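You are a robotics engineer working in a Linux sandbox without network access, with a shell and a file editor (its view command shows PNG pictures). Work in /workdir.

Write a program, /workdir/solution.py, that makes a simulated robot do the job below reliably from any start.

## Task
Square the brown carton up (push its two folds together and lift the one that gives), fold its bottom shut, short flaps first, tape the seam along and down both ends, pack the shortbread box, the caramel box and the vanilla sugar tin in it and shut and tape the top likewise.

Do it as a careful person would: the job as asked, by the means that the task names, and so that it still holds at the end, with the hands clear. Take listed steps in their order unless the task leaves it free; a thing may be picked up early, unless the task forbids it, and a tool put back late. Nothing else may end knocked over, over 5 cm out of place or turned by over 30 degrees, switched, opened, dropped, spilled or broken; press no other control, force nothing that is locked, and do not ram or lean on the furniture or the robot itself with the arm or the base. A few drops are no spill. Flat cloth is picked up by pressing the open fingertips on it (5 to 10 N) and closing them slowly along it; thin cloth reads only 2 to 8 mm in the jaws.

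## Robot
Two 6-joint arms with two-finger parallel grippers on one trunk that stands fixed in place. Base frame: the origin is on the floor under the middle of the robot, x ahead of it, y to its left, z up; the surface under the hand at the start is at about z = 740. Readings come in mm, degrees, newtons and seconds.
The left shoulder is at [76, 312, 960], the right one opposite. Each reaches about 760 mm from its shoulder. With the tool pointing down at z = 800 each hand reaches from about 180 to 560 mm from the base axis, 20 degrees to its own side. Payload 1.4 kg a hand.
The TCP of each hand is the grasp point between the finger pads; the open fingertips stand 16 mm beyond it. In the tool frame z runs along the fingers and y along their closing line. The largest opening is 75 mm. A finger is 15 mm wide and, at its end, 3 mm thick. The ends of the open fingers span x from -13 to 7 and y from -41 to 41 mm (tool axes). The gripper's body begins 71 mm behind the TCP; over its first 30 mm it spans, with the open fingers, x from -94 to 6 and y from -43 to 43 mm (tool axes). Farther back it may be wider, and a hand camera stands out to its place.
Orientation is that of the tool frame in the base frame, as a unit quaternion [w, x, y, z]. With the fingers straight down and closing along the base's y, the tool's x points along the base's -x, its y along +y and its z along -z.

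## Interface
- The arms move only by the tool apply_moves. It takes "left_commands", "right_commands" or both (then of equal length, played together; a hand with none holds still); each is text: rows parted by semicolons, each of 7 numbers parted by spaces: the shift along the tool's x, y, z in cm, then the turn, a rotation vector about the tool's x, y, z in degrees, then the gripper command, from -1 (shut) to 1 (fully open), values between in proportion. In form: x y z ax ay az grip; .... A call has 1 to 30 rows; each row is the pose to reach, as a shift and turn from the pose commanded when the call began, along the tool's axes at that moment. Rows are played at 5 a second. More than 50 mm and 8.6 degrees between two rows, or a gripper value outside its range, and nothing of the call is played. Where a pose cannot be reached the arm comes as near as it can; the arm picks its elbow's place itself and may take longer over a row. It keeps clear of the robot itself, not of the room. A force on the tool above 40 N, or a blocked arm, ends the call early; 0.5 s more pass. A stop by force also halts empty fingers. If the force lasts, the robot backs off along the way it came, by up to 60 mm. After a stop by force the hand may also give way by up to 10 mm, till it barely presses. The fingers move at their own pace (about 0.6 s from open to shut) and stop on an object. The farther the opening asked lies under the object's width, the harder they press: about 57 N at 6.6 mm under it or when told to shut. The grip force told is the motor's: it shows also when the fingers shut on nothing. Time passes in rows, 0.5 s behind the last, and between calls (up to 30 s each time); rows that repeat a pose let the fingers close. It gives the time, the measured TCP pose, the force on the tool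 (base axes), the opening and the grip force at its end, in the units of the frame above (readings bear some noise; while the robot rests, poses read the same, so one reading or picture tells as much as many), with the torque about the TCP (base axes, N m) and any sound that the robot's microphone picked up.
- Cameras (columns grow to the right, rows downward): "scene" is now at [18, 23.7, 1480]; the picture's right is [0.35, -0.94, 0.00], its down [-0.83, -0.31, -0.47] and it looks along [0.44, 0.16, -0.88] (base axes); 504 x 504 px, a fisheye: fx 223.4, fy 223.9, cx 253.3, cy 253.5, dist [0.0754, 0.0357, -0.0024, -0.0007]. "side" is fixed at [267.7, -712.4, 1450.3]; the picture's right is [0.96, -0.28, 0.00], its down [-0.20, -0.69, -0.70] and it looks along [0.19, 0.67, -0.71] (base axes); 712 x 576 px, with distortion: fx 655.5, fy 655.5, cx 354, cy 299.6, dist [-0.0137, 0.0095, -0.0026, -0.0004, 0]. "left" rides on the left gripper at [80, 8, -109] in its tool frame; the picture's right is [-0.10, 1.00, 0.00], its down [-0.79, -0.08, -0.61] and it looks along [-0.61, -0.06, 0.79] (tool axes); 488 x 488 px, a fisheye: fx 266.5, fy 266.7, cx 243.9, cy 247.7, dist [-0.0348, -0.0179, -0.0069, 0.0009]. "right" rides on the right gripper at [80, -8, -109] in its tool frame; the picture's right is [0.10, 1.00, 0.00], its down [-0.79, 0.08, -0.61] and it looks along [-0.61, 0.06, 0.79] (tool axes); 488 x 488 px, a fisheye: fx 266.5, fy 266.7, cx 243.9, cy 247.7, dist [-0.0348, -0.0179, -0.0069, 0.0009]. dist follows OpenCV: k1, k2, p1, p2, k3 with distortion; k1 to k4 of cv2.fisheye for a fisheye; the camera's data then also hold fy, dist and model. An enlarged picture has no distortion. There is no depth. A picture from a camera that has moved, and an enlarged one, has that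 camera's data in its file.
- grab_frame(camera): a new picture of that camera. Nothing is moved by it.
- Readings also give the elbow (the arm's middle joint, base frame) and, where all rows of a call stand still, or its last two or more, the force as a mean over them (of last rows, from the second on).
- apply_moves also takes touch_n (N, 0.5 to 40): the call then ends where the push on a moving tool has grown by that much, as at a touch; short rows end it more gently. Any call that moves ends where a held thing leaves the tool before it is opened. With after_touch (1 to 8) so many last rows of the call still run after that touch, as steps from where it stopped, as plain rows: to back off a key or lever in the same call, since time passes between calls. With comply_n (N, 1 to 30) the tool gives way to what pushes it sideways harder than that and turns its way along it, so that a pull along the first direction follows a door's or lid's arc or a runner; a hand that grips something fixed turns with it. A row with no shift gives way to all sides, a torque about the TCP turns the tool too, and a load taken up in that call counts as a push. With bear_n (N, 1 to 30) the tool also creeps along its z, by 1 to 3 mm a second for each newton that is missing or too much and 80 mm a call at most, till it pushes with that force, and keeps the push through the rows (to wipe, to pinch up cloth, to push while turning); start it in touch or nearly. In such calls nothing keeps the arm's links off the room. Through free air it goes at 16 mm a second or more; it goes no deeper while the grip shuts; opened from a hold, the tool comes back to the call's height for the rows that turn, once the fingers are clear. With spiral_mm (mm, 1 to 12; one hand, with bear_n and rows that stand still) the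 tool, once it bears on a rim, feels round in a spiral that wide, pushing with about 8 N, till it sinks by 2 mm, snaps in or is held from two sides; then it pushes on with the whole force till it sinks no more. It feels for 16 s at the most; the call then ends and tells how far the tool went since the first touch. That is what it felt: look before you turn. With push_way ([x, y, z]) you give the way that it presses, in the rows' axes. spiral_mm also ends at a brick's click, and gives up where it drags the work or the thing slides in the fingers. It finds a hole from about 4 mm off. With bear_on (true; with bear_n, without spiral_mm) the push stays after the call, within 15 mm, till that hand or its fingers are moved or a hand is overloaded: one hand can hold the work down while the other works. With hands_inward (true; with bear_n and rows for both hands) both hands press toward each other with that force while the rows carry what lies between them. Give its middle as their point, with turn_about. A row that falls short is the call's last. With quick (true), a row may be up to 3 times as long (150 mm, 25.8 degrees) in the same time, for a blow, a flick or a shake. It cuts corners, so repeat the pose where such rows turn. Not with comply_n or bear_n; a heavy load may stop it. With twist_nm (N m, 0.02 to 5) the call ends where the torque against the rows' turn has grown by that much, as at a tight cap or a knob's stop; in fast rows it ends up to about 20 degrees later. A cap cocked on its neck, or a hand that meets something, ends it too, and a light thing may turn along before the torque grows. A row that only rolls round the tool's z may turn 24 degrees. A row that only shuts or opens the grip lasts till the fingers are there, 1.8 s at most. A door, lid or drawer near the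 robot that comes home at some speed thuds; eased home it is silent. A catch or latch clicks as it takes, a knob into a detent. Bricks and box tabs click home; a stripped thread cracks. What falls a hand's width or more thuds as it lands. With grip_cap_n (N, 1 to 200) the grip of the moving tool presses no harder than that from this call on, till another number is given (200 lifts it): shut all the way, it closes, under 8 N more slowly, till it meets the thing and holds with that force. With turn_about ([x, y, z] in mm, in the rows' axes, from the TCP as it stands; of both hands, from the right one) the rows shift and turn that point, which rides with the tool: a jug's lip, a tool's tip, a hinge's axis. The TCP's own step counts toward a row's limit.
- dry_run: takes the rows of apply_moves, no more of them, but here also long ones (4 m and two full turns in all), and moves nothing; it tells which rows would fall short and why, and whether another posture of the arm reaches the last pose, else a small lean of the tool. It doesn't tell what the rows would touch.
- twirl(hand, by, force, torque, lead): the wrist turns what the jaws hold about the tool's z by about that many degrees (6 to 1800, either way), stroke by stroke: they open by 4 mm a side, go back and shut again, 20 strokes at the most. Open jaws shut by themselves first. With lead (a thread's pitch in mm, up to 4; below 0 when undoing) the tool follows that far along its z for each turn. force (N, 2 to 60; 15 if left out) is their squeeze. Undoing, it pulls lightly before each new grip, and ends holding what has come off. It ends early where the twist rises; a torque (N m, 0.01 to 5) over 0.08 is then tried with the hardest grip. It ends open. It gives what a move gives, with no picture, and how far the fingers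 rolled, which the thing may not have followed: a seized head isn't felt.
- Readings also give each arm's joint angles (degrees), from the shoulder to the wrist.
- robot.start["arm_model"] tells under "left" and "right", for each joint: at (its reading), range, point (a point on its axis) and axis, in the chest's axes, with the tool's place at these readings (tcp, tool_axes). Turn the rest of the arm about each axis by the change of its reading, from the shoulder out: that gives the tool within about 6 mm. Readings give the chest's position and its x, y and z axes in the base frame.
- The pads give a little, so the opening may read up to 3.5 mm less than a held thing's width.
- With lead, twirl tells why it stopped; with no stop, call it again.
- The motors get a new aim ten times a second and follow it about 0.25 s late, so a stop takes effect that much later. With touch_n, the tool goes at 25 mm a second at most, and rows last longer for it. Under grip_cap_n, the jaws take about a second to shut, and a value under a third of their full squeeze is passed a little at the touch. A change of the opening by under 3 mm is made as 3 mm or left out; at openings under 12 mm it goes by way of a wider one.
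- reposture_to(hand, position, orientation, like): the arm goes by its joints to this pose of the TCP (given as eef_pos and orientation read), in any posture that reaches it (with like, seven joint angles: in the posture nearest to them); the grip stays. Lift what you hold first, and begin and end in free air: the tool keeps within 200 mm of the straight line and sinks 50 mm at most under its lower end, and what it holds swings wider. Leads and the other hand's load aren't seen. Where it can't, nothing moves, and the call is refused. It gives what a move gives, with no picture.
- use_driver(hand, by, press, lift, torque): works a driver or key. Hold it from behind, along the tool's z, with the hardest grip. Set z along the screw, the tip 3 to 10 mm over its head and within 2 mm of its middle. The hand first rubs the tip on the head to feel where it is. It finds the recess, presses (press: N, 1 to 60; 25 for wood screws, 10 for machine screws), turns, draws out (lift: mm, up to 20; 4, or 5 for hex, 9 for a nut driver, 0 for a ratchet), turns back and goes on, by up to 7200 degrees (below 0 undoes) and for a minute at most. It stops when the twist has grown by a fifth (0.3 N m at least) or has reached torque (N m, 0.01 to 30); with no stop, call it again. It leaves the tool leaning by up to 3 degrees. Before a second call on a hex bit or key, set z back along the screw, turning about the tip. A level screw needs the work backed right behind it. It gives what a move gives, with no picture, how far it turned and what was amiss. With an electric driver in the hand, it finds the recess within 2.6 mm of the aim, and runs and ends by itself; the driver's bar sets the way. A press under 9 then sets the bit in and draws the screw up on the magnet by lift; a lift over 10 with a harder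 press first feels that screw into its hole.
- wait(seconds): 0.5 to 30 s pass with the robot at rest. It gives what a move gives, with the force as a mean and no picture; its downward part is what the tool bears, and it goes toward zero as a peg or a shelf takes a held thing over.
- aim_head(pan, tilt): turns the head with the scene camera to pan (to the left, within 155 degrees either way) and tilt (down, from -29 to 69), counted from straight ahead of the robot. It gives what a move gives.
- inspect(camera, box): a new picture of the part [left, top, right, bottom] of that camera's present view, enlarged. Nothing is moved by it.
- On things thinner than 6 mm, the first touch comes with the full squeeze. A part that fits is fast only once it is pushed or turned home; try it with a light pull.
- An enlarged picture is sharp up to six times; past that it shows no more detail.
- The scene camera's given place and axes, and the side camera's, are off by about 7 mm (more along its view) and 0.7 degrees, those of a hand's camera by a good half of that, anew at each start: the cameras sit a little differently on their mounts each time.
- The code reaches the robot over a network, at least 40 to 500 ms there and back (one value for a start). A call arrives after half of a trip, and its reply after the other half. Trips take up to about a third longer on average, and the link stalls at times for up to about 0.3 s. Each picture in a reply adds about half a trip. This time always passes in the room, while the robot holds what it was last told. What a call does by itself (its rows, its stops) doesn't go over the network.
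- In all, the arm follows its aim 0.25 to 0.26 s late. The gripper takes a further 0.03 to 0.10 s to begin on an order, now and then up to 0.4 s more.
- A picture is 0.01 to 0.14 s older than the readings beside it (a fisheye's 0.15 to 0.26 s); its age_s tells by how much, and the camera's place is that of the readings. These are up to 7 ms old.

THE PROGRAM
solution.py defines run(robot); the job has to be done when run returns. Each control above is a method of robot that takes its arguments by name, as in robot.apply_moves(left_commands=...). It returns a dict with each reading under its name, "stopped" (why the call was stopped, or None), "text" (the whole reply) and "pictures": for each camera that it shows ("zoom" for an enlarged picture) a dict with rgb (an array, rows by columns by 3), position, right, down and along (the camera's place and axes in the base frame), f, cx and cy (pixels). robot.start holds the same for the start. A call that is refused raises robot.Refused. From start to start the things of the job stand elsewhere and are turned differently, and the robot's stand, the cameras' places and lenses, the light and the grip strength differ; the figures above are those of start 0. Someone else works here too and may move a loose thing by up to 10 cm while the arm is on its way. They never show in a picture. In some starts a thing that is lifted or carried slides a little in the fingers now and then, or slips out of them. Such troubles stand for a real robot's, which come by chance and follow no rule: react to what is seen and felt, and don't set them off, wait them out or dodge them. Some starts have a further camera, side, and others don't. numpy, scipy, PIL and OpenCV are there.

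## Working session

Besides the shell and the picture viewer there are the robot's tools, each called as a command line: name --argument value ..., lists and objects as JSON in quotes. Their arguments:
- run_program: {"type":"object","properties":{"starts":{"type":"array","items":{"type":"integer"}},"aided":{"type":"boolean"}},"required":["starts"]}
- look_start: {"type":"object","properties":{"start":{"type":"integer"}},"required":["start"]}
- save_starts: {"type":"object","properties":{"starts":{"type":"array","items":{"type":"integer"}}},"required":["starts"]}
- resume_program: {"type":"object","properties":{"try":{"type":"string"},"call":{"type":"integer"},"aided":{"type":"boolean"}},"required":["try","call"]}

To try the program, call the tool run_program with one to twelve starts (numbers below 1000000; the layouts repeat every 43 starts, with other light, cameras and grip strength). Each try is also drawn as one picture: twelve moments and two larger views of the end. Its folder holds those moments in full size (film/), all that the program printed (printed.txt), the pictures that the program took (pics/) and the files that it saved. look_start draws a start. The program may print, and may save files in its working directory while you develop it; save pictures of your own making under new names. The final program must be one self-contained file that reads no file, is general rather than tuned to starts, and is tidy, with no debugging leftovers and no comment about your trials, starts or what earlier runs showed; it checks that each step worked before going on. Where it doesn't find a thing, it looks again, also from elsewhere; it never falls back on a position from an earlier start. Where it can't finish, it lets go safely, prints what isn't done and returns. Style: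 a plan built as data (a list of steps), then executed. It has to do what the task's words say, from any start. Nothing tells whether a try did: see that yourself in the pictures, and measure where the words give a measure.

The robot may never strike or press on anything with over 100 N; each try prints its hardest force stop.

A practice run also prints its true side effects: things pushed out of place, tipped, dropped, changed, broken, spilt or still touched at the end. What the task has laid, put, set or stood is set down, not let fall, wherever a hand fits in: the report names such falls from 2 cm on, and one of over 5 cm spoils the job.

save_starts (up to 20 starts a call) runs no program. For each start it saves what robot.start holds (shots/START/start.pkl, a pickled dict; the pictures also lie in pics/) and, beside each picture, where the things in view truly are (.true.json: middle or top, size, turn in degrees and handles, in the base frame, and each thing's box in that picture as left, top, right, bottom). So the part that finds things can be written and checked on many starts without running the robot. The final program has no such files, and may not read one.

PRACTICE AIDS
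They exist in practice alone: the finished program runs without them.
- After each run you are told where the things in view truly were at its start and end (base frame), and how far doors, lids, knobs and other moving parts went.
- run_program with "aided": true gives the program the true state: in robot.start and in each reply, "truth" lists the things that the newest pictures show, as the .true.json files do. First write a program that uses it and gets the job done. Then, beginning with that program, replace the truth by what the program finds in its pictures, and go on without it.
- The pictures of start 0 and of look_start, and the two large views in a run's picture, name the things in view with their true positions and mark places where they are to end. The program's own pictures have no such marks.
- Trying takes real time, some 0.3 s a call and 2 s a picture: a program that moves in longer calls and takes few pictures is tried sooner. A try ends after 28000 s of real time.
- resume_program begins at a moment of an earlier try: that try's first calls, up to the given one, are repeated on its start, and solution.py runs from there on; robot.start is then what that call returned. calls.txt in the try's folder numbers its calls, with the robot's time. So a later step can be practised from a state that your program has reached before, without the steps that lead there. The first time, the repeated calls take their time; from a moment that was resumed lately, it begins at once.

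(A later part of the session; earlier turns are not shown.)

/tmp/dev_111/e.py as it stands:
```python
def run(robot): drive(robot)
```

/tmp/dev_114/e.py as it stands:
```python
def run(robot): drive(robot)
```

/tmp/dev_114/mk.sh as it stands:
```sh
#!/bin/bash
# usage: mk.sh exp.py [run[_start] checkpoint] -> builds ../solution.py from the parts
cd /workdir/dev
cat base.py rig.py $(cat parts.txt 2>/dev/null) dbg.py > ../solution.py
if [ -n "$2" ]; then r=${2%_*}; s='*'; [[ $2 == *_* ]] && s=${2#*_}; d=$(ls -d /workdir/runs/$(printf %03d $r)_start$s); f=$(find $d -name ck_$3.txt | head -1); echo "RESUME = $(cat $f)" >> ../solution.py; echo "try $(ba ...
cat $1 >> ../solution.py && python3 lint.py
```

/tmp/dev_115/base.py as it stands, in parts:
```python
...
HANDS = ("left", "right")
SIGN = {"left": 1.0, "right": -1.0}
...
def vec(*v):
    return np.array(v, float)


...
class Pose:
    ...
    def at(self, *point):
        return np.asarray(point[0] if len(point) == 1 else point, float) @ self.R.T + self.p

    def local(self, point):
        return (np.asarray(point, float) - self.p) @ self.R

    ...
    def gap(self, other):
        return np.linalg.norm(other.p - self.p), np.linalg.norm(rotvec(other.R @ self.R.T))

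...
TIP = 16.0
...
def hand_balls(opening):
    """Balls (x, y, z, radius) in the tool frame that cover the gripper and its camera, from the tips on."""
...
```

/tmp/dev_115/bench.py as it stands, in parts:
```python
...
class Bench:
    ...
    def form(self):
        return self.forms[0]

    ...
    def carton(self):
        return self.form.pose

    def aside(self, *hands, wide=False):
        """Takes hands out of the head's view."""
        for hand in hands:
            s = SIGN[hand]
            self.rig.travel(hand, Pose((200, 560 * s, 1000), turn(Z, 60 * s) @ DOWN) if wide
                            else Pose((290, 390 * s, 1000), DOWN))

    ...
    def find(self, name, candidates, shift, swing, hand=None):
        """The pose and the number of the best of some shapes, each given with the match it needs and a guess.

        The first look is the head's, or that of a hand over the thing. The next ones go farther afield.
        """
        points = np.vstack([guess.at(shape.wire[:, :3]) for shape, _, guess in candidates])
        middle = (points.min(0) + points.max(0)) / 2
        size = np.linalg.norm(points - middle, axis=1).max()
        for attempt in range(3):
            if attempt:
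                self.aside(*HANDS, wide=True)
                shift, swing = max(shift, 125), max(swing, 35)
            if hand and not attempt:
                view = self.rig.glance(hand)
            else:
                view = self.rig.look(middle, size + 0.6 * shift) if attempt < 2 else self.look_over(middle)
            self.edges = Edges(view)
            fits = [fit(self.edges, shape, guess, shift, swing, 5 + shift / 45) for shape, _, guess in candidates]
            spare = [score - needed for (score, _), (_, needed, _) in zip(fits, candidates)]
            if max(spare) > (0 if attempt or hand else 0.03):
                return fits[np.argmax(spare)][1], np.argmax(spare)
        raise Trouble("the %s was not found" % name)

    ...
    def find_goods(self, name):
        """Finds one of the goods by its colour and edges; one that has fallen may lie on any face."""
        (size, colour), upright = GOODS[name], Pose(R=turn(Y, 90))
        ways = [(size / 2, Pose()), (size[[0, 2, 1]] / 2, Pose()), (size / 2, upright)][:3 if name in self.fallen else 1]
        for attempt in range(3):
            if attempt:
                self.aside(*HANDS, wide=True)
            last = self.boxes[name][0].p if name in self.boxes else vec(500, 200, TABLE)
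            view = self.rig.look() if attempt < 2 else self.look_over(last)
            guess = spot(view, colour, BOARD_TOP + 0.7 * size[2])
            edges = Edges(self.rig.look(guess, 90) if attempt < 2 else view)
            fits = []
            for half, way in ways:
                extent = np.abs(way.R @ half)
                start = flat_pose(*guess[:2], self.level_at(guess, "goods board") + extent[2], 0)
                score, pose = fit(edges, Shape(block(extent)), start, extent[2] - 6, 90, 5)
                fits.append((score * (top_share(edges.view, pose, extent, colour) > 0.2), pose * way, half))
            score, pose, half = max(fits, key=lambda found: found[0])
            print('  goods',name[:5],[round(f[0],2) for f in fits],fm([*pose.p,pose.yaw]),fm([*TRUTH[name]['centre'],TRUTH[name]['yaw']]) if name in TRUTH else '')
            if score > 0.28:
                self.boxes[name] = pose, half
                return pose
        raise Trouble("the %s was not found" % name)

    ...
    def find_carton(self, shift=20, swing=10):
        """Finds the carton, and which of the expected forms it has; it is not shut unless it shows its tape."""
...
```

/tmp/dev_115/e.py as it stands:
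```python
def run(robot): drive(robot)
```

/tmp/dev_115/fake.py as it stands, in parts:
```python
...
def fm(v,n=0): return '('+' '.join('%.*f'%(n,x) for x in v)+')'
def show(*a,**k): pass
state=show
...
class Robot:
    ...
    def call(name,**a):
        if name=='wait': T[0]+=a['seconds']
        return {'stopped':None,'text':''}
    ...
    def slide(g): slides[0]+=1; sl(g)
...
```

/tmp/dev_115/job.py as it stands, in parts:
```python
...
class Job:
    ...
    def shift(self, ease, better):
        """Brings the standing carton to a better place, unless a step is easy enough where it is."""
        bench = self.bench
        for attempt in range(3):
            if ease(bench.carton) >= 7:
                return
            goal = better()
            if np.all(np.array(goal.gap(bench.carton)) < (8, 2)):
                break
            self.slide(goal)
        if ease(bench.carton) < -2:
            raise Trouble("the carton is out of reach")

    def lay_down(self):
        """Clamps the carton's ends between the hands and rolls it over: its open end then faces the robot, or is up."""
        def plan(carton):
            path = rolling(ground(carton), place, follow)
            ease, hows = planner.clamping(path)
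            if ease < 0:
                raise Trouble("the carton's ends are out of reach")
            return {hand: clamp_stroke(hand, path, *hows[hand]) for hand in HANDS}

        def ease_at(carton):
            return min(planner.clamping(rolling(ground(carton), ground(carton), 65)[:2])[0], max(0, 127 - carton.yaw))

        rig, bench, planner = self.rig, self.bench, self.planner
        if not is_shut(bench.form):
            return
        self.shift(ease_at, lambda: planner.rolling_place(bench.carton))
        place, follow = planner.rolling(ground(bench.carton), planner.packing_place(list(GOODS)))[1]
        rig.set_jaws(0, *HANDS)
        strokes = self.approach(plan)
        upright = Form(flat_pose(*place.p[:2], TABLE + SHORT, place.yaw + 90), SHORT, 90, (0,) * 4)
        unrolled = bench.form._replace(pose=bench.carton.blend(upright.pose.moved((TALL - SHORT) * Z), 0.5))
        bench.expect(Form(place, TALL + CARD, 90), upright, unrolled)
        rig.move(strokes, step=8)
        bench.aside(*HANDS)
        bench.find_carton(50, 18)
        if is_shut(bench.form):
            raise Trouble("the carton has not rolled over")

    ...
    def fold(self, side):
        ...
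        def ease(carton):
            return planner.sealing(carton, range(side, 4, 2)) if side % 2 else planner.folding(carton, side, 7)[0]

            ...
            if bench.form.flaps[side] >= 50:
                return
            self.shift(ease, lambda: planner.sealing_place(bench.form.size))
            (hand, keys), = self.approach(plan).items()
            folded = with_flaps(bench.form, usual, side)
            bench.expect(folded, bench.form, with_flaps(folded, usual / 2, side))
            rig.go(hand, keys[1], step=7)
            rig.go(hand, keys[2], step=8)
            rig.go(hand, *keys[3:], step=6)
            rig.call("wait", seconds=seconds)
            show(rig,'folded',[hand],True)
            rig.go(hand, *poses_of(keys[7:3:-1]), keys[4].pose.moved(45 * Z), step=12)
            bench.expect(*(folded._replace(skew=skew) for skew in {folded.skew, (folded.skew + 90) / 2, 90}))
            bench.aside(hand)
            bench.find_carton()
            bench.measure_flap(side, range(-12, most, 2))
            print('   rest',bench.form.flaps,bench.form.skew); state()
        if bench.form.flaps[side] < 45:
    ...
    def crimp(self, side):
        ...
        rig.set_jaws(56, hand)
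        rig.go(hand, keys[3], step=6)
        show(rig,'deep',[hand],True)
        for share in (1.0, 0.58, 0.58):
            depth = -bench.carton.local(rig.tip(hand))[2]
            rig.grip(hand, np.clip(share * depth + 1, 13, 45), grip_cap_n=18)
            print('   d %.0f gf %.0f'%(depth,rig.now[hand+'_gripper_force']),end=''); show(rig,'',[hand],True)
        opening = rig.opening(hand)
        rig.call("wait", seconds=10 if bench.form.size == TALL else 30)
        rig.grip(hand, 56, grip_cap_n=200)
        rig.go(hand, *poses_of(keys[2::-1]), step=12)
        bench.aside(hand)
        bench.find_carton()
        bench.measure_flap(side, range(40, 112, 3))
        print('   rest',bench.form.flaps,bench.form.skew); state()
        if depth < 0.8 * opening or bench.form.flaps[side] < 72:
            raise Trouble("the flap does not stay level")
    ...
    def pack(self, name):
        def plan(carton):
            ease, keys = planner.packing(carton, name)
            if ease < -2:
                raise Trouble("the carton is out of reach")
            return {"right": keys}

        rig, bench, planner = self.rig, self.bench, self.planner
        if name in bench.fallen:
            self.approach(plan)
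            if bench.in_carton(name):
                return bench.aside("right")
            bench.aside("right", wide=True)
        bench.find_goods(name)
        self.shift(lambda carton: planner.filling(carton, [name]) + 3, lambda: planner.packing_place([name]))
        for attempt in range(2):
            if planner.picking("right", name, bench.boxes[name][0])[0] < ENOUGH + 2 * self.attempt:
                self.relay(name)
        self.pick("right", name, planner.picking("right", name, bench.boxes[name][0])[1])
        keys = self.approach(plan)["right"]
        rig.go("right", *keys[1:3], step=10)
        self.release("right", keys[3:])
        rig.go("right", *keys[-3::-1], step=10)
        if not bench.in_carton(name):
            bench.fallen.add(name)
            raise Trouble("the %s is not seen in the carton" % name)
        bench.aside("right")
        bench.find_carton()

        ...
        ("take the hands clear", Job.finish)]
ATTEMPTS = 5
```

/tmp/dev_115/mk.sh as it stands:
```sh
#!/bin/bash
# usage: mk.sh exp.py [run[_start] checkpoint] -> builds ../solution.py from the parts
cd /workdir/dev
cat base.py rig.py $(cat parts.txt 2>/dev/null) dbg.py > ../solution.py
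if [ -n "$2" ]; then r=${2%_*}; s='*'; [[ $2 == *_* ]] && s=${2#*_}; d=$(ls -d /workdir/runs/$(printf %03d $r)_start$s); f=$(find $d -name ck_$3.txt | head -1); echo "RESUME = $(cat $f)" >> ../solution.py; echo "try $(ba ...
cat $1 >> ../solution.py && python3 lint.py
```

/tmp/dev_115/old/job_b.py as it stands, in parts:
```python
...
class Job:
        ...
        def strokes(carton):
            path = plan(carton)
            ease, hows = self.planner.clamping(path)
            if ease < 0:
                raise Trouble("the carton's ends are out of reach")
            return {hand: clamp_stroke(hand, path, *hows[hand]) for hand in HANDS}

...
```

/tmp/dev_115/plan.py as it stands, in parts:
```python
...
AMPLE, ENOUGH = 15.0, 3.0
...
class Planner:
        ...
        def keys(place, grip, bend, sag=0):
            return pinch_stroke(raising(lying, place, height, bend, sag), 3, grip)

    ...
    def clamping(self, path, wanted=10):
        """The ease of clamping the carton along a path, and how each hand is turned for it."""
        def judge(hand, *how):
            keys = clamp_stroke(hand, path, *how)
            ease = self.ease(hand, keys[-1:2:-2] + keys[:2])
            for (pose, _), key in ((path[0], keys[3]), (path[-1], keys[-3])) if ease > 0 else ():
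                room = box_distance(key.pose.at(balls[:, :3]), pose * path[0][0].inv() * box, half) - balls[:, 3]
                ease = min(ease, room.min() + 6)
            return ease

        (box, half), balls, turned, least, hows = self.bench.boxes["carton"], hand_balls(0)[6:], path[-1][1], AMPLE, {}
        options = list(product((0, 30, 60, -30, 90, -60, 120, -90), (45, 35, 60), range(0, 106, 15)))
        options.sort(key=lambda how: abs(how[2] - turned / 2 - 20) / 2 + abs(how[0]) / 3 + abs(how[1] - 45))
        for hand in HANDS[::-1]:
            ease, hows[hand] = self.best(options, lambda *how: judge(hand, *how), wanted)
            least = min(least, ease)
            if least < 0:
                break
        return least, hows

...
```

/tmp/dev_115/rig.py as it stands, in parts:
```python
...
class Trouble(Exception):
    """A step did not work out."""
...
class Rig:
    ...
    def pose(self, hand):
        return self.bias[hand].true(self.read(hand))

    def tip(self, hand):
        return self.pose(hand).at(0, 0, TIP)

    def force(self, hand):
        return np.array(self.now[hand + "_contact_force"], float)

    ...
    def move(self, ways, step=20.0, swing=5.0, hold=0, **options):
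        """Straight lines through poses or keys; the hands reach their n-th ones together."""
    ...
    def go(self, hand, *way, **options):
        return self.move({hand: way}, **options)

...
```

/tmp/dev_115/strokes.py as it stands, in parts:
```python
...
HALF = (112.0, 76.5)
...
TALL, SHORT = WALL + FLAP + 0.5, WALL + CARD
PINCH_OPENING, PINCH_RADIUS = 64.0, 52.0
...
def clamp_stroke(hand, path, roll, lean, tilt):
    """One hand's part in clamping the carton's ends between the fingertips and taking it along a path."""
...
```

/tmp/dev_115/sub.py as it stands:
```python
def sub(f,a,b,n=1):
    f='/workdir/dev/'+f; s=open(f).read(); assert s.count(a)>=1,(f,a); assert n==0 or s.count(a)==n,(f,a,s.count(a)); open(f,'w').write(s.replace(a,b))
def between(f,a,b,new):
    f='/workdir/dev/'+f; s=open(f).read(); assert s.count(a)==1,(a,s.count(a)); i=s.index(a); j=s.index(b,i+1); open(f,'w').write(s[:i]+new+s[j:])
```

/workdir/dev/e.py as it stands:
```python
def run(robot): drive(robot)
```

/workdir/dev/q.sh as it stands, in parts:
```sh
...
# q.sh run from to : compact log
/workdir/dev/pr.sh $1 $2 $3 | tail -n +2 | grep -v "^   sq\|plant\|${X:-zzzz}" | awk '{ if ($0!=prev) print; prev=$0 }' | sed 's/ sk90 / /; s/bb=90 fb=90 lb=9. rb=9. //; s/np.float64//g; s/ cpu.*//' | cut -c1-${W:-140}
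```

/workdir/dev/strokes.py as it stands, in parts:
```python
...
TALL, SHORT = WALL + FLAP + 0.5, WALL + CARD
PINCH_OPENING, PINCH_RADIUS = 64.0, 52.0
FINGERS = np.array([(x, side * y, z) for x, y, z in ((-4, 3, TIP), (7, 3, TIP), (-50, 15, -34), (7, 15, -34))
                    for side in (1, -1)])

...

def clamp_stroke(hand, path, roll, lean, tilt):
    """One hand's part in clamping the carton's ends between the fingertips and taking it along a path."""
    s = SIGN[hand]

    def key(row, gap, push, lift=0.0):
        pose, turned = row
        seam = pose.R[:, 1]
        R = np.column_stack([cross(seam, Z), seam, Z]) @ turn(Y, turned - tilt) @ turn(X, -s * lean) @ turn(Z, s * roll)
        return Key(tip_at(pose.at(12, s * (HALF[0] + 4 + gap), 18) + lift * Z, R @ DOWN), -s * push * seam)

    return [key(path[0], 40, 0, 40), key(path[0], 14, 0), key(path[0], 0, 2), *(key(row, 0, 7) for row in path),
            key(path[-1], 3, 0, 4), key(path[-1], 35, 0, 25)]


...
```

```bash
cd /workdir/runs; for r in 111_* 114_* 115_*; do [ -f $r/printed.txt ] || continue; grep -q "^== 21" $r/printed.txt || continue; echo "--- $r"; awk '/^== 19 /,/^== 22 /' $r/printed.txt | sed 's/bb=90 fb=90 lb=9. rb=9. //' | awk '/^   d /{last=$0} /^ <>/{ if(last!=""){ n=split(last,a,"<>"); sub(/.*t90/,"",a[2]); s=$0; sub(/.*t90/,"",s); print "  crimp", substr(last,1,16), a[2], "->", s; last="" } } /!stop.*force/{print "  STOP"} /^folded/{s=$0; sub(/<>.*t90/,"",s); print "  " s} /plan folding/{p=$0} /^== 22/{print p}'; done; head -3 115_start45/calls.txt | cut -c1-300; echo; awk '/^== 7 /,/^== 9 /' 115_start45/printed.txt | grep "^   d \|^ <>" | sed 's/c(.*t90//' | cut -c1-120
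```

```text
--- 111_start13
  crimp    d 32 gf 15     ft=-6 lt=132 rt=66 lw=88  ->  ft=-6 lt=80 rt=66 lw=88 
  crimp    d 40 gf 15     ft=-6 lt=80 rt=132 lw=88  ->  ft=-6 lt=80 rt=80 lw=88 
  STOP
  folded  R(483 -269 851) F(-0 0 4)  bt=83 ft=-6 lt=89 rt=89 lw=90 
  folded  R(489 -269 856) F(0 0 3)  bt=78 ft=-6 lt=89 rt=89 lw=90 
  folded  R(483 -272 855) F(-0 -1 4)  bt=77 ft=-6 lt=89 rt=89 lw=90 
  folded  R(466 -269 841) F(-4 -1 17)  bt=90 ft=-6 lt=90 rt=90 lw=90 
  plan folding ('15', ('right', 0, 30, 22))
--- 114_start3
  crimp    d 33 gf 15     ft=-7 lt=132 rt=66 lw=87  ->  ft=-7 lt=80 rt=66 lw=87 
  crimp    d 37 gf 15     ft=-7 lt=80 rt=132 lw=87  ->  ft=-7 lt=80 rt=80 lw=87 
  STOP
  folded  R(446 -215 842) F(-1 1 15)  bt=90 ft=-7 lt=90 rt=90 lw=90 
  plan folding ('12', ('right', 0, 30, 22))
--- 114_start8
  crimp    d 35 gf 16     ft=-6 lt=132 rt=67 lw=88  ->  ft=-6 lt=80 rt=67 lw=88 
  crimp    d 37 gf 15     ft=-6 lt=80 rt=132 lw=88  ->  ft=-6 lt=80 rt=80 lw=88 
  STOP
  folded  R(460 -208 842) F(-1 1 15)  bt=90 ft=-6 lt=90 rt=90 lw=90 
  plan folding ('12', ('right', 15, 30, 22))
--- 115_start10
  crimp    d 34 gf 15     ft=-6 lt=132 rt=66 lw=87  ->  ft=-6 lt=80 rt=66 lw=88 
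  crimp    d 38 gf 15     ft=-6 lt=80 rt=132 lw=88  ->  ft=-6 lt=80 rt=80 lw=88 
  folded  R(441 -208 841) F(-1 0 13)  bt=90 ft=-7 lt=90 rt=90 lw=90 
  plan folding ('11', ('right', 0, 30, 22))
--- 115_start17
  crimp    d 34 gf 16     ft=-5 lt=132 rt=66 lw=87  ->  ft=-5 lt=80 rt=66 lw=87 
  crimp    d 38 gf 16     ft=-5 lt=80 rt=132 lw=87  ->  ft=-5 lt=80 rt=80 lw=87 
  folded  R(465 -207 846) F(-1 -1 13)  bt=75 ft=-5 lt=89 rt=89 lw=90 
  folded  R(448 -201 842) F(-2 -1 17)  bt=90 ft=-2 lt=90 rt=90 lw=90 
  plan folding ('10', ('right', 15, 30, 22))
--- 115_start45
  crimp    d 37 gf 15     ft=-9 lt=132 rt=68 lw=87  ->  ft=-9 lt=80 rt=67 lw=87 
  crimp    d 37 gf 15     ft=-9 lt=80 rt=132 lw=87  ->  ft=-9 lt=80 rt=80 lw=87 
  STOP
  STOP
  STOP
  STOP
  folded  R(457 -223 852) F(-2 -1 5)  bt=79 ft=-9 lt=89 rt=89 lw=90 
  folded  R(438 -214 841) F(-4 1 17)  bt=90 ft=-5 lt=90 rt=90 lw=90 
  plan folding ('11', ('right', 0, 30, 22))
1 2.6 s apply_moves
2 5.8 s apply_moves
3 7.3 s aim_head

   d 36 gf 2        R(341 -77 877) F(-0 -1 2) o37.0 <>  bb=-11 lb=138 rb=67 lw=87 
   d 39 gf 3        R(340 -76 877) F(-1 -0 3) o22.6 <>  bb=-11 lb=153 rb=67 lw=87 
   d 40 gf 3        R(340 -75 877) F(-0 0 -1) o22.6 <>  bb=-11 lb=153 rb=67 lw=87 
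 <>  bb=-11 lb=110 rb=67 lw=87 
   d 36 gf 2        R(460 -231 878) F(1 -1 2) o35.1 <>  bb=-11 lb=93 rb=139 lw=88 
   d 38 gf 3        R(461 -232 878) F(1 -0 -0) o23.3 <>  bb=-11 lb=93 rb=151 lw=88 
   d 38 gf 4        R(461 -232 878) F(-0 0 -1) o23.3 <>  bb=-11 lb=93 rb=151 lw=88 
 <>  bb=-11 lb=93 rb=91 lw=88 
```

```bash
cd /workdir/dev; cat things.py | sed -n 1,40p; grep -n "PACKING" *.py | head -3; cat rig.py
```

```text
# ---------------------------------------------------------------- the things

BOARD_TOP = TABLE + 9.0
GOODS = {"shortbread box": (vec(130, 55, 40), (220, 25, 0.2)),
         "caramel box": (vec(100, 50, 35), (46, 10, 0.48)),
         "vanilla sugar tin": (vec(85, 55, 38), (148, 45, 0.15))}
PACKING = {"shortbread box": (3, 35), "caramel box": (3, -37), "vanilla sugar tin": (12, None)}
GOODS_WEIGHT, GOODS_SQUEEZE = 1.2, 28
RED = (342, 28, 0.36)
GOODS_BOARD, GUN_BOARD = vec(165, 300, 9), vec(350, 190, 9)
LEAFLET_WIDTH, LEAFLET_HEIGHT = 424.0, 305.0
FLAT_CARTON = Shape(wire=np.vstack(
    [line((x, a, 10), (x, b, 10)) for x in (-126, 126) for a, b in ((-260, -40), (-36, 111))]
    + [line((-126, y, 5), (126, y, 5)) for y in (-260, 111)]
    + [line((x, y, 10), (x + 75, y, 10), 4) for x in (-126, 51) for y in (-40, -36)]))
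GUN_LEVEL = 29.0
GUN_HUB, GUN_ROLLER, GUN_HANDLE = vec(38.5, 6, 24), vec(143, -52, 0), block((63, 9, 16), (-85, -20, 0))
GUN_ROLL = np.vstack([ring(GUN_HUB, 37.5), ring(GUN_HUB, 54)])
GUN = Shape(GUN_HANDLE, np.vstack([GUN_ROLL, ring(GUN_ROLLER + 27 * Z, 11, 2), Shape(GUN_HANDLE).wire[::2]]))


def coloured(rgb, colour):
    """Which pixels have a colour, given as its hue, the hue's tolerance and the least saturation."""
    hue, saturation, value = cv2.split(cv2.cvtColor(rgb.astype(np.float32) / 255, cv2.COLOR_RGB2HSV))
    return (np.abs(wrap(hue - colour[0])) < colour[1]) & (saturation > colour[2]) & (value > 0.12)


def share(view, points, colour):
    """The share of some points, as far as they can be seen, that have a colour."""
    seen = view.shows(points) & (view.sample(points, view.clear) > 0)
    return (coloured(view.sample(points), colour) & seen).sum() / max(seen.sum(), 0.3 * seen.size)


def top_share(view, pose, half, colour):
    return share(view, pose.at(level_grid((-half[0], half[0]), (-half[1], half[1]), half[2], 3)), colour)


def spot(view, colour, z):
job.py:469:        grip, seated = (goods_grip(2 * half, PACKING[name][0], *how[:n]) for n in (4, 2))
job.py:509:        self.set_down("left", spot[0], goods_grip(2 * half, PACKING[name][0], spot[1], how[1]))
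plan.py:301:        pose = place * goods_grip(2 * self.bench.boxes[name][1], PACKING[name][0], *how)


# ---------------------------------------------------------------- motion

class Trouble(Exception):
    """A step did not work out."""


Key = namedtuple("Key", "pose force point", defaults=(None, None))
Key.__doc__ = "A tool pose at which a point of the tool (the fingertip, if none is given) exerts a force."


def other(hand):
    return "left" if hand == "right" else "right"


def tip_at(point, R):
    return Pose(point - TIP * R[:, 2], R)


def aim_of(hand, key, lead=LEAD):
    """The pose to command for a pose or a key."""
    if isinstance(key, Pose) or key.force is None:
        return key if isinstance(key, Pose) else key.pose
    return pressing(hand, key.pose, key.force, key.pose.at(0, 0, TIP) if key.point is None else key.point, lead)


class Rig:
    """The robot, moved by true poses in the base frame."""

    def __init__(self, robot):
        self.robot = robot
        self.now = dict(robot.start)
        self.bias, self.head_fix, self.head = {h: Bias(h) for h in HANDS}, Pose(), None
        self.told = {h: self.read(h) for h in HANDS}
        self.sent = {h: self.pose(h) for h in HANDS}
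        self.jaw = {h: min(1.0, self.opening(h) / 37.5 - 1) for h in HANDS}
        self.carried = {h: np.zeros((0, 4)) for h in HANDS}
        self.load = {h: None for h in HANDS}
        self.adrift = {h: False for h in HANDS}
        self.boxes = {}
        self.heard = []
        self.dice = np.random.default_rng(0)

    def call(self, name, **arguments):
        reply = getattr(self.robot, name)(**arguments)
        self.now.update(reply)
        self.heard += [word.strip() for row in reply["text"].splitlines() if row.startswith("heard:")
                       for word in row[6:].split(",")]
        for hand in HANDS:
            if hand + " hand" in (reply.get("stopped") or ""):
                self.halted(hand)
        return reply

    def halted(self, hand):
        """After a stop, the hand's aim is about where it has got to."""
        self.told[hand], self.sent[hand], self.adrift[hand] = self.read(hand), self.pose(hand), True

    def read(self, hand):
        w, x, y, z = self.now[hand + "_orientation"]
        return Pose(self.now[hand + "_eef_pos"], Rotation.from_quat([x, y, z, w]).as_matrix())

    def pose(self, hand):
        return self.bias[hand].true(self.read(hand))

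    def tip(self, hand):
        return self.pose(hand).at(0, 0, TIP)

    def force(self, hand):
        return np.array(self.now[hand + "_contact_force"], float)

    def opening(self, hand):
        return self.now[hand + "_opening"]

    def adopt(self, biases, head_fix):
        self.bias, self.head_fix = biases, head_fix
        self.sent = {h: biases[h].true(self.told[h]) for h in HANDS}

    def correct(self, hand, shift):
        """Takes the hand to lie by a shift off where it was thought to be."""
        self.bias[hand].base = self.bias[hand].base.moved(shift)
        self.sent[hand] = self.sent[hand].moved(shift)

    def look(self, point=None, radius=None):
        """The head's whole picture, or an enlarged one of the room around a point."""
        if point is None:
            view = self.head = View(self.call("grab_frame", camera="scene")["pictures"]["scene"])
        else:
            half = radius * self.head.f[0] / np.linalg.norm(point - self.head.pose.p)
            middle = np.clip(self.head.project(point), half, vec(*self.head.clear.shape[::-1]) - half)
            box = [int(v) for v in (*(middle - half), *(middle + half))]
            view = View(self.call("inspect", camera="scene", box=box)["pictures"]["zoom"])
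        view.pose = self.head_fix * view.pose
        for hand in HANDS:
            centres, radii = self.arm(hand)
            view.hide(centres[0], radii)
        return view

    def snapshot(self, hand):
        """A hand camera's picture, with the camera's place as told."""
        self.call("wait", seconds=0.5)
        return View(self.call("grab_frame", camera=hand)["pictures"][hand])

    def glance(self, hand):
        """A hand camera's picture, with the camera's true place and the gripper left out."""
        view = self.snapshot(hand)
        view.pose = self.bias[hand].camera(self.read(hand), view.pose)
        balls = hand_balls(self.opening(hand))[:20]
        view.hide(self.pose(hand).at(balls[:, :3]), balls[:, 3])
        return view

    def command(self, hand, pose):
        """What the motors are told, so that the tool and its load come to a pose."""
        if self.load[hand] is not None:
            weight, point = self.load[hand]
            pose = pressing(hand, pose, weight * Z, pose.at(point))
        return self.bias[hand].read(pose)

    def play(self, rows, **options):
        """Plays equally long lists of poses, one for each hand. Tells why it stopped early."""
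        for first in range(0, len(next(iter(rows.values()))), 30):
            told = {h: [self.command(h, pose) for pose in poses[first:first + 30]] for h, poses in rows.items()}
            commands = {h + "_commands": "; ".join(
                "%.3f %.3f %.3f %.3f %.3f %.3f %.3f" % (*(step.p / 10), *rotvec(step.R), self.jaw[h])
                for step in (self.told[h].inv() * pose for pose in poses)) for h, poses in told.items()}
            reply = self.call("apply_moves", **commands, **options)
            stopped = reply["stopped"]
            short = [float(mm) for mm in re.findall(r"short by ([\d.]+) mm", reply["text"])]
            if max(short, default=0) > 15:
                stopped = stopped or "out of reach"
            for hand, poses in rows.items():
                self.told[hand], self.sent[hand] = told[hand][-1], poses[first:first + 30][-1]
                self.adrift[hand] |= bool(short)
                if stopped:
                    self.halted(hand)
            if stopped:
                return stopped
        return None

    def move(self, ways, step=20.0, swing=5.0, hold=0, **options):
        """Straight lines through poses or keys; the hands reach their n-th ones together."""
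        rows, at = {h: [] for h in ways}, {h: self.sent[h] for h in ways}
        for i in range(max(map(len, ways.values()))):
            goal = {h: aim_of(h, way[min(i, len(way) - 1)]) for h, way in ways.items()}
            n = max(1, math.ceil(np.max([np.divide(at[h].gap(goal[h]), (step, swing)) for h in ways]) - 1e-6))
            for h in ways:
                rows[h] += [at[h].blend(goal[h], (k + 1) / n) for k in range(n)]
            at = goal
        stopped = self.play({h: r + r[-1:] * hold for h, r in rows.items()}, **options)
        if stopped and "touch_n" not in options:
            raise Trouble("a move was stopped: %s" % stopped)
        return stopped

    def go(self, hand, *way, **options):
        return self.move({hand: way}, **options)

    def set_jaws(self, width, *hands):
        """The opening that the hands take up during their next move."""
        for hand in hands:
            self.jaw[hand] = float(np.clip(width / 37.5 - 1, -1, 1))

    def grip(self, hand, width, rows=4, **options):
        self.set_jaws(width, hand)
        self.play({hand: [self.sent[hand]] * rows}, **options)
        return self.opening(hand)

    def arm(self, hand, q=None):
        opening = max(self.opening(hand), 37.5 * (self.jaw[hand] + 1))
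        balls = np.vstack([hand_balls(opening), self.carried[hand]])
        return arm_balls(hand, joints_for(hand, self.pose(hand)) if q is None else q, balls)

    def route(self, hand, start, goal, wanted=30.0):
        """Postures from start to goal that keep clear of what is known to stand around."""
        neighbour = self.arm(other(hand))

        def room(q):
            return clearance(self.arm(hand, q), self.boxes.values(), neighbour)

        def ways(bends):
            return np.clip(start + (goal - start) * t + humps @ bends, *(JOINT_RANGE + (5, -5)).T)

        t = np.linspace(0, 1, 25)[:, None]
        ends = np.minimum(room(np.array([start, goal])) - 3.0, wanted)
        weights = vec(3, 3, 2.5, 2, 1.5, 1)
        humps = np.hstack([np.sin(math.pi * t), np.sin(2 * math.pi * t) / 2, np.sin(3 * math.pi * t) / 3])
        need = np.minimum(wanted, np.minimum(ends[0] + 200 * t[:, 0], ends[1] + 200 * (1 - t[:, 0])))
        best, spread = np.zeros((3, 6)), 0.0
        for attempt in range(20):
            bends = best + spread * self.dice.normal(size=(60 if spread else 1, 3, 6))
            bends[0] = best
            q = ways(bends)
            lack = np.maximum(need - room(q.reshape(-1, 6)).reshape(len(q), -1), 0)
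            cost = 10 * lack.sum(1) + np.linalg.norm(np.diff(q, axis=1) * weights, axis=-1).sum(1)
            k = np.argmin(cost)
            best, spread = bends[k], 18.0 * 0.9 ** attempt
            if lack[k].max() < 1.0 and attempt % 5 == 0:
                break
        if lack[k].max() > 15.0:
            raise Trouble("no free way for the %s arm" % hand)
        return q[k]

    def travel(self, hand, goal):
        """Takes a hand through free air to a pose."""
        if margin(hand, goal) < 0:
            raise Trouble("out of the %s arm's reach" % hand)
        if np.all(np.array(self.sent[hand].gap(goal)) < 1.0):
            return
        way = self.route(hand, joints_for(hand, self.sent[hand]), joints_for(hand, goal))
        fine = np.column_stack([np.interp(np.linspace(0, 24, 241), np.arange(25), column) for column in way.T])
        poses = [tool_at(hand, q) for q in fine] + [goal]
        rows, last = [], self.sent[hand]
        for pose, following in zip(poses, poses[1:]):
            if np.any(np.array(last.gap(following)) > (36.0, 7.0)):
                rows.append(pose)
                last = pose
        if self.play({hand: rows + [goal]}):
            raise Trouble("the %s arm was stopped on its way" % hand)
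        if self.adrift[hand] or self.pose(hand).gap(goal)[0] > 22:
            print('   anchor',hand,self.adrift[hand],fm(self.pose(hand).gap(goal)))
            self.anchor(hand)

    def anchor(self, hand):
        """Gives the motors their aim outright: after a move that fell short it is known only roughly."""
        x, y, z, w = Rotation.from_matrix(self.told[hand].R).as_quat()
        try:
            self.call("reposture_to", hand=hand, position=self.told[hand].p.tolist(), orientation=[w, x, y, z],
                      like=list(self.now[hand + "_joint angles"]))
            self.adrift[hand] = False
        except self.robot.Refused:
            pass
```

```bash
cd /workdir/dev; cat > ed.py <<'EOF'
from sub import *
sub('strokes.py','''def clamp_stroke(hand, path, roll, lean, tilt):
    """One hand's part in clamping the carton's ends between the fingertips and taking it along a path."""
''','''def clamp_stroke(hand, path, roll, lean, tilt):
    """One hand's part in clamping the carton's ends between the fingertips and taking it along a path.

    The fingertips lie behind its centre of mass, so that its weight turns it the same way.
    """
''')
sub('strokes.py','pose.at(12, s * (HALF[0] + 4 + gap), 18)','pose.at(CLAMP_SPOT + s * (HALF[0] + 4 + gap) * Y)')
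sub('strokes.py','PINCH_OPENING, PINCH_RADIUS = 64.0, 52.0\n','PINCH_OPENING, PINCH_RADIUS = 64.0, 52.0\nCLAMP_SPOT = vec(-26, 0, 25)\n')
between('plan.py','''            keys = clamp_stroke(hand, path, *how)
''','''        options = list(product((0, 30, 60''','''            keys = clamp_stroke(hand, path, *how)
            x, y, z = (path[0][0].local(keys[3].pose.at(balls[:, :3])) - CLAMP_SPOT).T
            room = np.min(np.maximum(SIGN[hand] * y - HALF[0] - 2, np.hypot(x, z) - swing) - balls[:, 3]) + 6
            return min(room, self.ease(hand, keys[-1:2:-2] + keys[:2])) if room > 0 else -50.0

        swing = math.hypot(HALF[1] - CLAMP_SPOT[0], TALL / 2 + CLAMP_SPOT[2])
        balls, turned, least, hows = hand_balls(0)[6:], path[-1][1], AMPLE, {}
''')
sub('plan.py','''"""The ease of clamping the carton along a path, and how each hand is turned for it."""''','''"""The ease of clamping the carton along a path, and how each hand is turned so that the carton swings past it."""''')
sub('things.py','"shortbread box": (3, 35)','"shortbread box": (16, 35)')
sub('job.py','rig.call("wait", seconds=10 if bench.form.size == TALL else 30)','rig.call("wait", seconds=10)')
sub('job.py','''            rig.go(hand, *keys[3:], step=6)
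''','''            wedged = side == 1 and bench.form.size == SHORT and bench.form.flaps[side] < 30
            for key in keys[3:6] * wedged:
                rig.go(hand, key, step=1.5)
                print('   wedge',fm(bench.carton.local(rig.tip(hand))),fm(bench.carton.local(key.pose.at(0,0,TIP))),fm(rig.force(hand)@bench.carton.R),end=''); state('',('bt','lt','rt','lw'))
            rig.go(hand, *keys[3 + 3 * wedged:], step=6)
''')
between('job.py','''        for attempt in range(3):
            if ease(bench.carton) >= 7:''','''        if ease(bench.carton) < -2:
            raise Trouble("the carton is out of reach")

    def lay_down''','''        for wanted in (7, ENOUGH, 0):
            present = ease(bench.carton)
            if present >= wanted:
                return
            goal = better()
            if np.all(np.array(goal.gap(bench.carton)) < ((14, 4) if present >= ENOUGH else (8, 2))):
                break
            self.slide(goal)
''')
sub('job.py','ENOUGH + 2 * self.attempt','ENOUGH + self.attempt')
sub('job.py','ATTEMPTS = 5','ATTEMPTS = 7')
sub('bench.py','''            score, pose, half = max(fits, key=lambda found: found[0])
''','''            score, pose, half = fits[np.argmax([found[0] + 0.08 * (found is fits[0]) for found in fits])]
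''')
sub('job.py','''        rig.move(strokes, step=8)
        bench.aside(*HANDS)
        bench.find_carton(50, 18)''','''        for part in (slice(0,5),slice(5,6),slice(6,7),slice(7,10)):
            rig.move({hand: keys[part] for hand, keys in strokes.items()}, step=8); show(rig,'clamp',HANDS,True)
        rig.move({hand: keys[10:] for hand, keys in strokes.items()}, step=8)
        bench.aside(*HANDS)
        bench.find_carton(50, 18)''')
EOF
cat sub.py; python3 ed.py && sed -n '/def clamping/,/return least/p' plan.py && ./mk.sh e.py && cat fake.py | head -90
```

```text
def sub(f,a,b,n=1):
    f='/workdir/dev/'+f; s=open(f).read(); assert s.count(a)>=1,(f,a); assert n==0 or s.count(a)==n,(f,a,s.count(a)); open(f,'w').write(s.replace(a,b))
def between(f,a,b,new):
    f='/workdir/dev/'+f; s=open(f).read(); assert s.count(a)==1,(a,s.count(a)); i=s.index(a); j=s.index(b,i+1); open(f,'w').write(s[:i]+new+s[j:])
    def clamping(self, path, wanted=10):
        """The ease of clamping the carton along a path, and how each hand is turned so that the carton swings past it."""
        def judge(hand, *how):
            keys = clamp_stroke(hand, path, *how)
            x, y, z = (path[0][0].local(keys[3].pose.at(balls[:, :3])) - CLAMP_SPOT).T
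            room = np.min(np.maximum(SIGN[hand] * y - HALF[0] - 2, np.hypot(x, z) - swing) - balls[:, 3]) + 6
            return min(room, self.ease(hand, keys[-1:2:-2] + keys[:2])) if room > 0 else -50.0

        swing = math.hypot(HALF[1] - CLAMP_SPOT[0], TALL / 2 + CLAMP_SPOT[2])
        balls, turned, least, hows = hand_balls(0)[6:], path[-1][1], AMPLE, {}
        options = list(product((0, 30, 60, -30, 90, -60, 120, -90), (45, 35, 60), range(0, 106, 15)))
        options.sort(key=lambda how: abs(how[2] - turned / 2 - 20) / 2 + abs(how[0]) / 3 + abs(how[1] - 45))
        for hand in HANDS[::-1]:
            ease, hows[hand] = self.best(options, lambda *how: judge(hand, *how), wanted)
            least = min(least, ease)
            if least < 0:
                break
        return least, hows
built
"""Offline walk through the plan with a perfect robot: finds planning and Python errors."""
from lib import *
import traceback,random
TRUTH={}; LOG=[]
def fm(v,n=0): return '('+' '.join('%.*f'%(n,x) for x in v)+')'
def show(*a,**k): pass
state=show
def roller(job): return ''
realprint=print
import lib; lib.print=lambda *a,**k:None; lib.fm=fm; lib.show=lib.state=show; lib.roller=roller; lib.TRUTH={}; lib.side=show
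class Robot:
    class Refused(Exception): pass
    start=pickle.load(open('/workdir/shots/0/start.pkl','rb'))
def simulate(n,w,seed=0,fail=0.0,noise=1.0):
    rnd=np.random.default_rng(seed); job=Job(Robot()); rig,bench=job.rig,job.bench
    true={h:rig.pose(h) for h in HANDS}; rig.pose=lambda h:true[h]; T=[0.0]; ctx={}
    def call(name,**a):
        if name=='wait': T[0]+=a['seconds']
        return {'stopped':None,'text':''}
    rig.call=call
    def play(rows,**o):
        for h,ps in rows.items():
            last=rig.sent[h]
            for p in ps:
                g=last.gap(p); assert g[0]<50 and g[1]<8.6,('row too long',h,g); last=p
                if margin(h,p)<-3 and h not in ctx.get('warned',()): ctx['warned']=(h,); realprint('     reach',h,'%.0f'%margin(h,p),[f.name for f in traceback.extract_stack()][3:-2])
            rig.sent[h]=true[h]=ps[-1]
        T[0]+=len(ps)/5+0.8; rig.heard+=['snap','rip']; ctx.pop('warned',0)
        if rnd.random()<fail: return 'injected'
    rig.play=play
    move=Rig.move
    def mv(ways,**o):
        try: return move(rig,ways,**o)
        finally:
            for h,way in ways.items(): true[h]=poses_of(way)[-1] if isinstance(way[-1],Key) or not ctx.get('sq') else true[h]
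    rig.move=mv
    def opening(h):
        if rig.jaw[h]>-0.99: return 37.5*(rig.jaw[h]+1)
        names=[f.name for f in traceback.extract_stack(limit=8)]
        if job.held[h]: return 20 if job.held[h][0]=='gun' else 2*bench.boxes[job.held[h][0]][1][1]
        return 2 if 'carry' in names else 20 if 'take_gun' in names else 0
    rig.opening=opening
    def find(name,cands,shift,swing,hand=None):
        p=cands[0][2]
        if ctx.get(name) is not p and name=='carton' and bench.form.flaps and 'approach' not in [f.name for f in traceback.extract_stack(limit=5)]:
            p=p.moved(noise*vec(*rnd.normal(size=2)*7,0)).turned(Z,noise*rnd.normal()*2)
        ctx[name]=p; return p,0
    bench.find=find
    bench.measure_flap=lambda side,angles: (bench.expect(with_flaps(bench.form,-2 if angles[0]==-30 else bench.form.flaps[side],side)),bench.form.flaps[side])[1]
    bench.find_goods=lambda name: bench.boxes[name][0]
    bench.refind_goods=lambda name,hand: bench.boxes[name][0]
    bench.in_carton=lambda name: not job.held['right'] and np.all(bench.boxes[name][0].p==0)
    bench.shows_tape=lambda places: is_shut(bench.form); bench.edges=Robot; Robot.view=None; rig.glance=lambda h:None; rig.now['left_gripper_force']=0
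    job.measure_grip=lambda: job.held['right'][1]
    job.plant=lambda *a: None
    rig.look=lambda *a: None
    bench.boxes.update(w['boxes']); bench.edge=w['edge']; bench.note_gun(w['gun']); bench.expect(Form(w['flat'],TALL+FLAP,2)); bench.aside(*HANDS,wide=True)
    sq=Job.squeeze
    out=[]; slides=[0]; sl=job.slide
    def slide(g): slides[0]+=1; sl(g)
    job.slide=slide
    for number,(what,step,*a) in list(enumerate(PLAN))[2:]:
        t0=time.process_time(); s0=slides[0]
        for job.attempt in range(ATTEMPTS):
            try:
                if job.attempt: job.recover()
                if step is Job.squeeze:
                    job.make_room(); job.approach(lambda f:squeeze_strokes(f,*job.planner.squeezing(f)[1])); bench.expect(bench.form._replace(skew=42)); bench.aside(*HANDS)
                else: step(job,*a)
                break
            except Trouble as t:
                if 'injected' not in str(t) and 'stopped on' not in str(t): realprint('  ',n,number,what,'TROUBLE',t,[f.name for f in traceback.extract_tb(t.__traceback__)][1:])
            except Exception: realprint('  ',n,number,what,'ERROR',traceback.format_exc()[-600:])
        else: realprint('  ',n,'GAVE UP at',number,what); break
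        out.append('%d:%.0f%s'%(number,time.process_time()-t0,'s'*(slides[0]-s0)))
    realprint(n,'motion %.0f s; cpu'%T[0],' '.join(out),flush=True)
if __name__=='__main__':
    from multiprocessing import Pool
    W=worlds(); fail=float(sys.argv[1]); seed=int(sys.argv[2]); ns=[int(a) for a in sys.argv[3:]] or list(W)
    def one(n): simulate(n,W[n],seed+n,fail)
    Pool(2).map(one,ns,1)
```

```bash
cd /workdir/dev; time python3 fake.py 0 1 2>&1 | cut -c1-220
```

```text
0 motion 1132 s; cpu 2:1 3:0 4:2 5:0 6:0 7:0 8:0 9:1 10:1 11:1 12:4s 13:3 14:1 15:1 16:1 17:0 18:0 19:0 20:0 21:1 22:1 23:2 24:0 25:0
1 motion 1120 s; cpu 2:1 3:0 4:2 5:0 6:0 7:0 8:0 9:1 10:1 11:2 12:4s 13:3 14:1 15:1 16:1 17:0 18:0 19:0 20:0 21:1 22:1 23:2 24:1 25:0
4 motion 1093 s; cpu 2:1 3:0 4:2 5:0 6:0 7:0 8:0 9:1 10:1 11:2 12:9s 13:9 14:1 15:1 16:1 17:0 18:0 19:0 20:0 21:1 22:0 23:1 24:0 25:0
2 motion 1146 s; cpu 2:2 3:1 4:2 5:0 6:0 7:0 8:0 9:1 10:1 11:2 12:15s 13:15 14:1 15:1 16:1 17:0 18:0 19:0 20:0 21:4s 22:1 23:2 24:1 25:0
5 motion 1108 s; cpu 2:1 3:0 4:2 5:0 6:0 7:0 8:0 9:2 10:1 11:2 12:4s 13:3 14:1 15:1 16:1 17:0 18:0 19:0 20:0 21:1 22:1 23:1 24:0 25:0
7 motion 1092 s; cpu 2:0 3:0 4:2 5:0 6:0 7:0 8:0 9:1 10:1 11:1 12:4s 13:3 14:1 15:1 16:1 17:0 18:0 19:0 20:0 21:1 22:1 23:1 24:0 25:0
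6 motion 1099 s; cpu 2:1 3:1 4:2 5:0 6:0 7:0 8:0 9:1 10:1 11:1 12:12s 13:11 14:1 15:1 16:1 17:0 18:0 19:0 20:0 21:1 22:0 23:1 24:0 25:0
13 motion 1128 s; cpu 2:1 3:0 4:2 5:0 6:0 7:0 8:0 9:1 10:1 11:1 12:7s 13:7 14:1 15:1 16:1 17:0 18:0 19:0 20:0 21:0 22:0 23:1 24:0 25:0
9 motion 1188 s; cpu 2:2 3:0 4:6 5:0 6:0 7:0 8:0 9:6s 10:0 11:1 12:6s 13:6 14:1 15:1 16:1 17:0 18:0 19:0 20:0 21:10ss 22:5 23:5 24:0 25:0
14 motion 1139 s; cpu 2:1 3:0 4:2 5:0 6:0 7:0 8:0 9:2 10:1 11:3 12:4s 13:3 14:1 15:1 16:1 17:0 18:0 19:0 20:0 21:1 22:1 23:2 24:1 25:0
16 motion 1135 s; cpu 2:1 3:0 4:2 5:0 6:0 7:0 8:0 9:2s 10:0 11:1 12:3s 13:3 14:1 15:1 16:1 17:0 18:0 19:0 20:0 21:1 22:1 23:2 24:0 25:0
real	2m48.657s
user	5m20.006s
sys	0m3.106s
```

```bash
cd /workdir/dev; ./mk.sh e.py; rm -rf /tmp/dev_116; cp -r /workdir/dev /tmp/dev_116
```

```text
built
```

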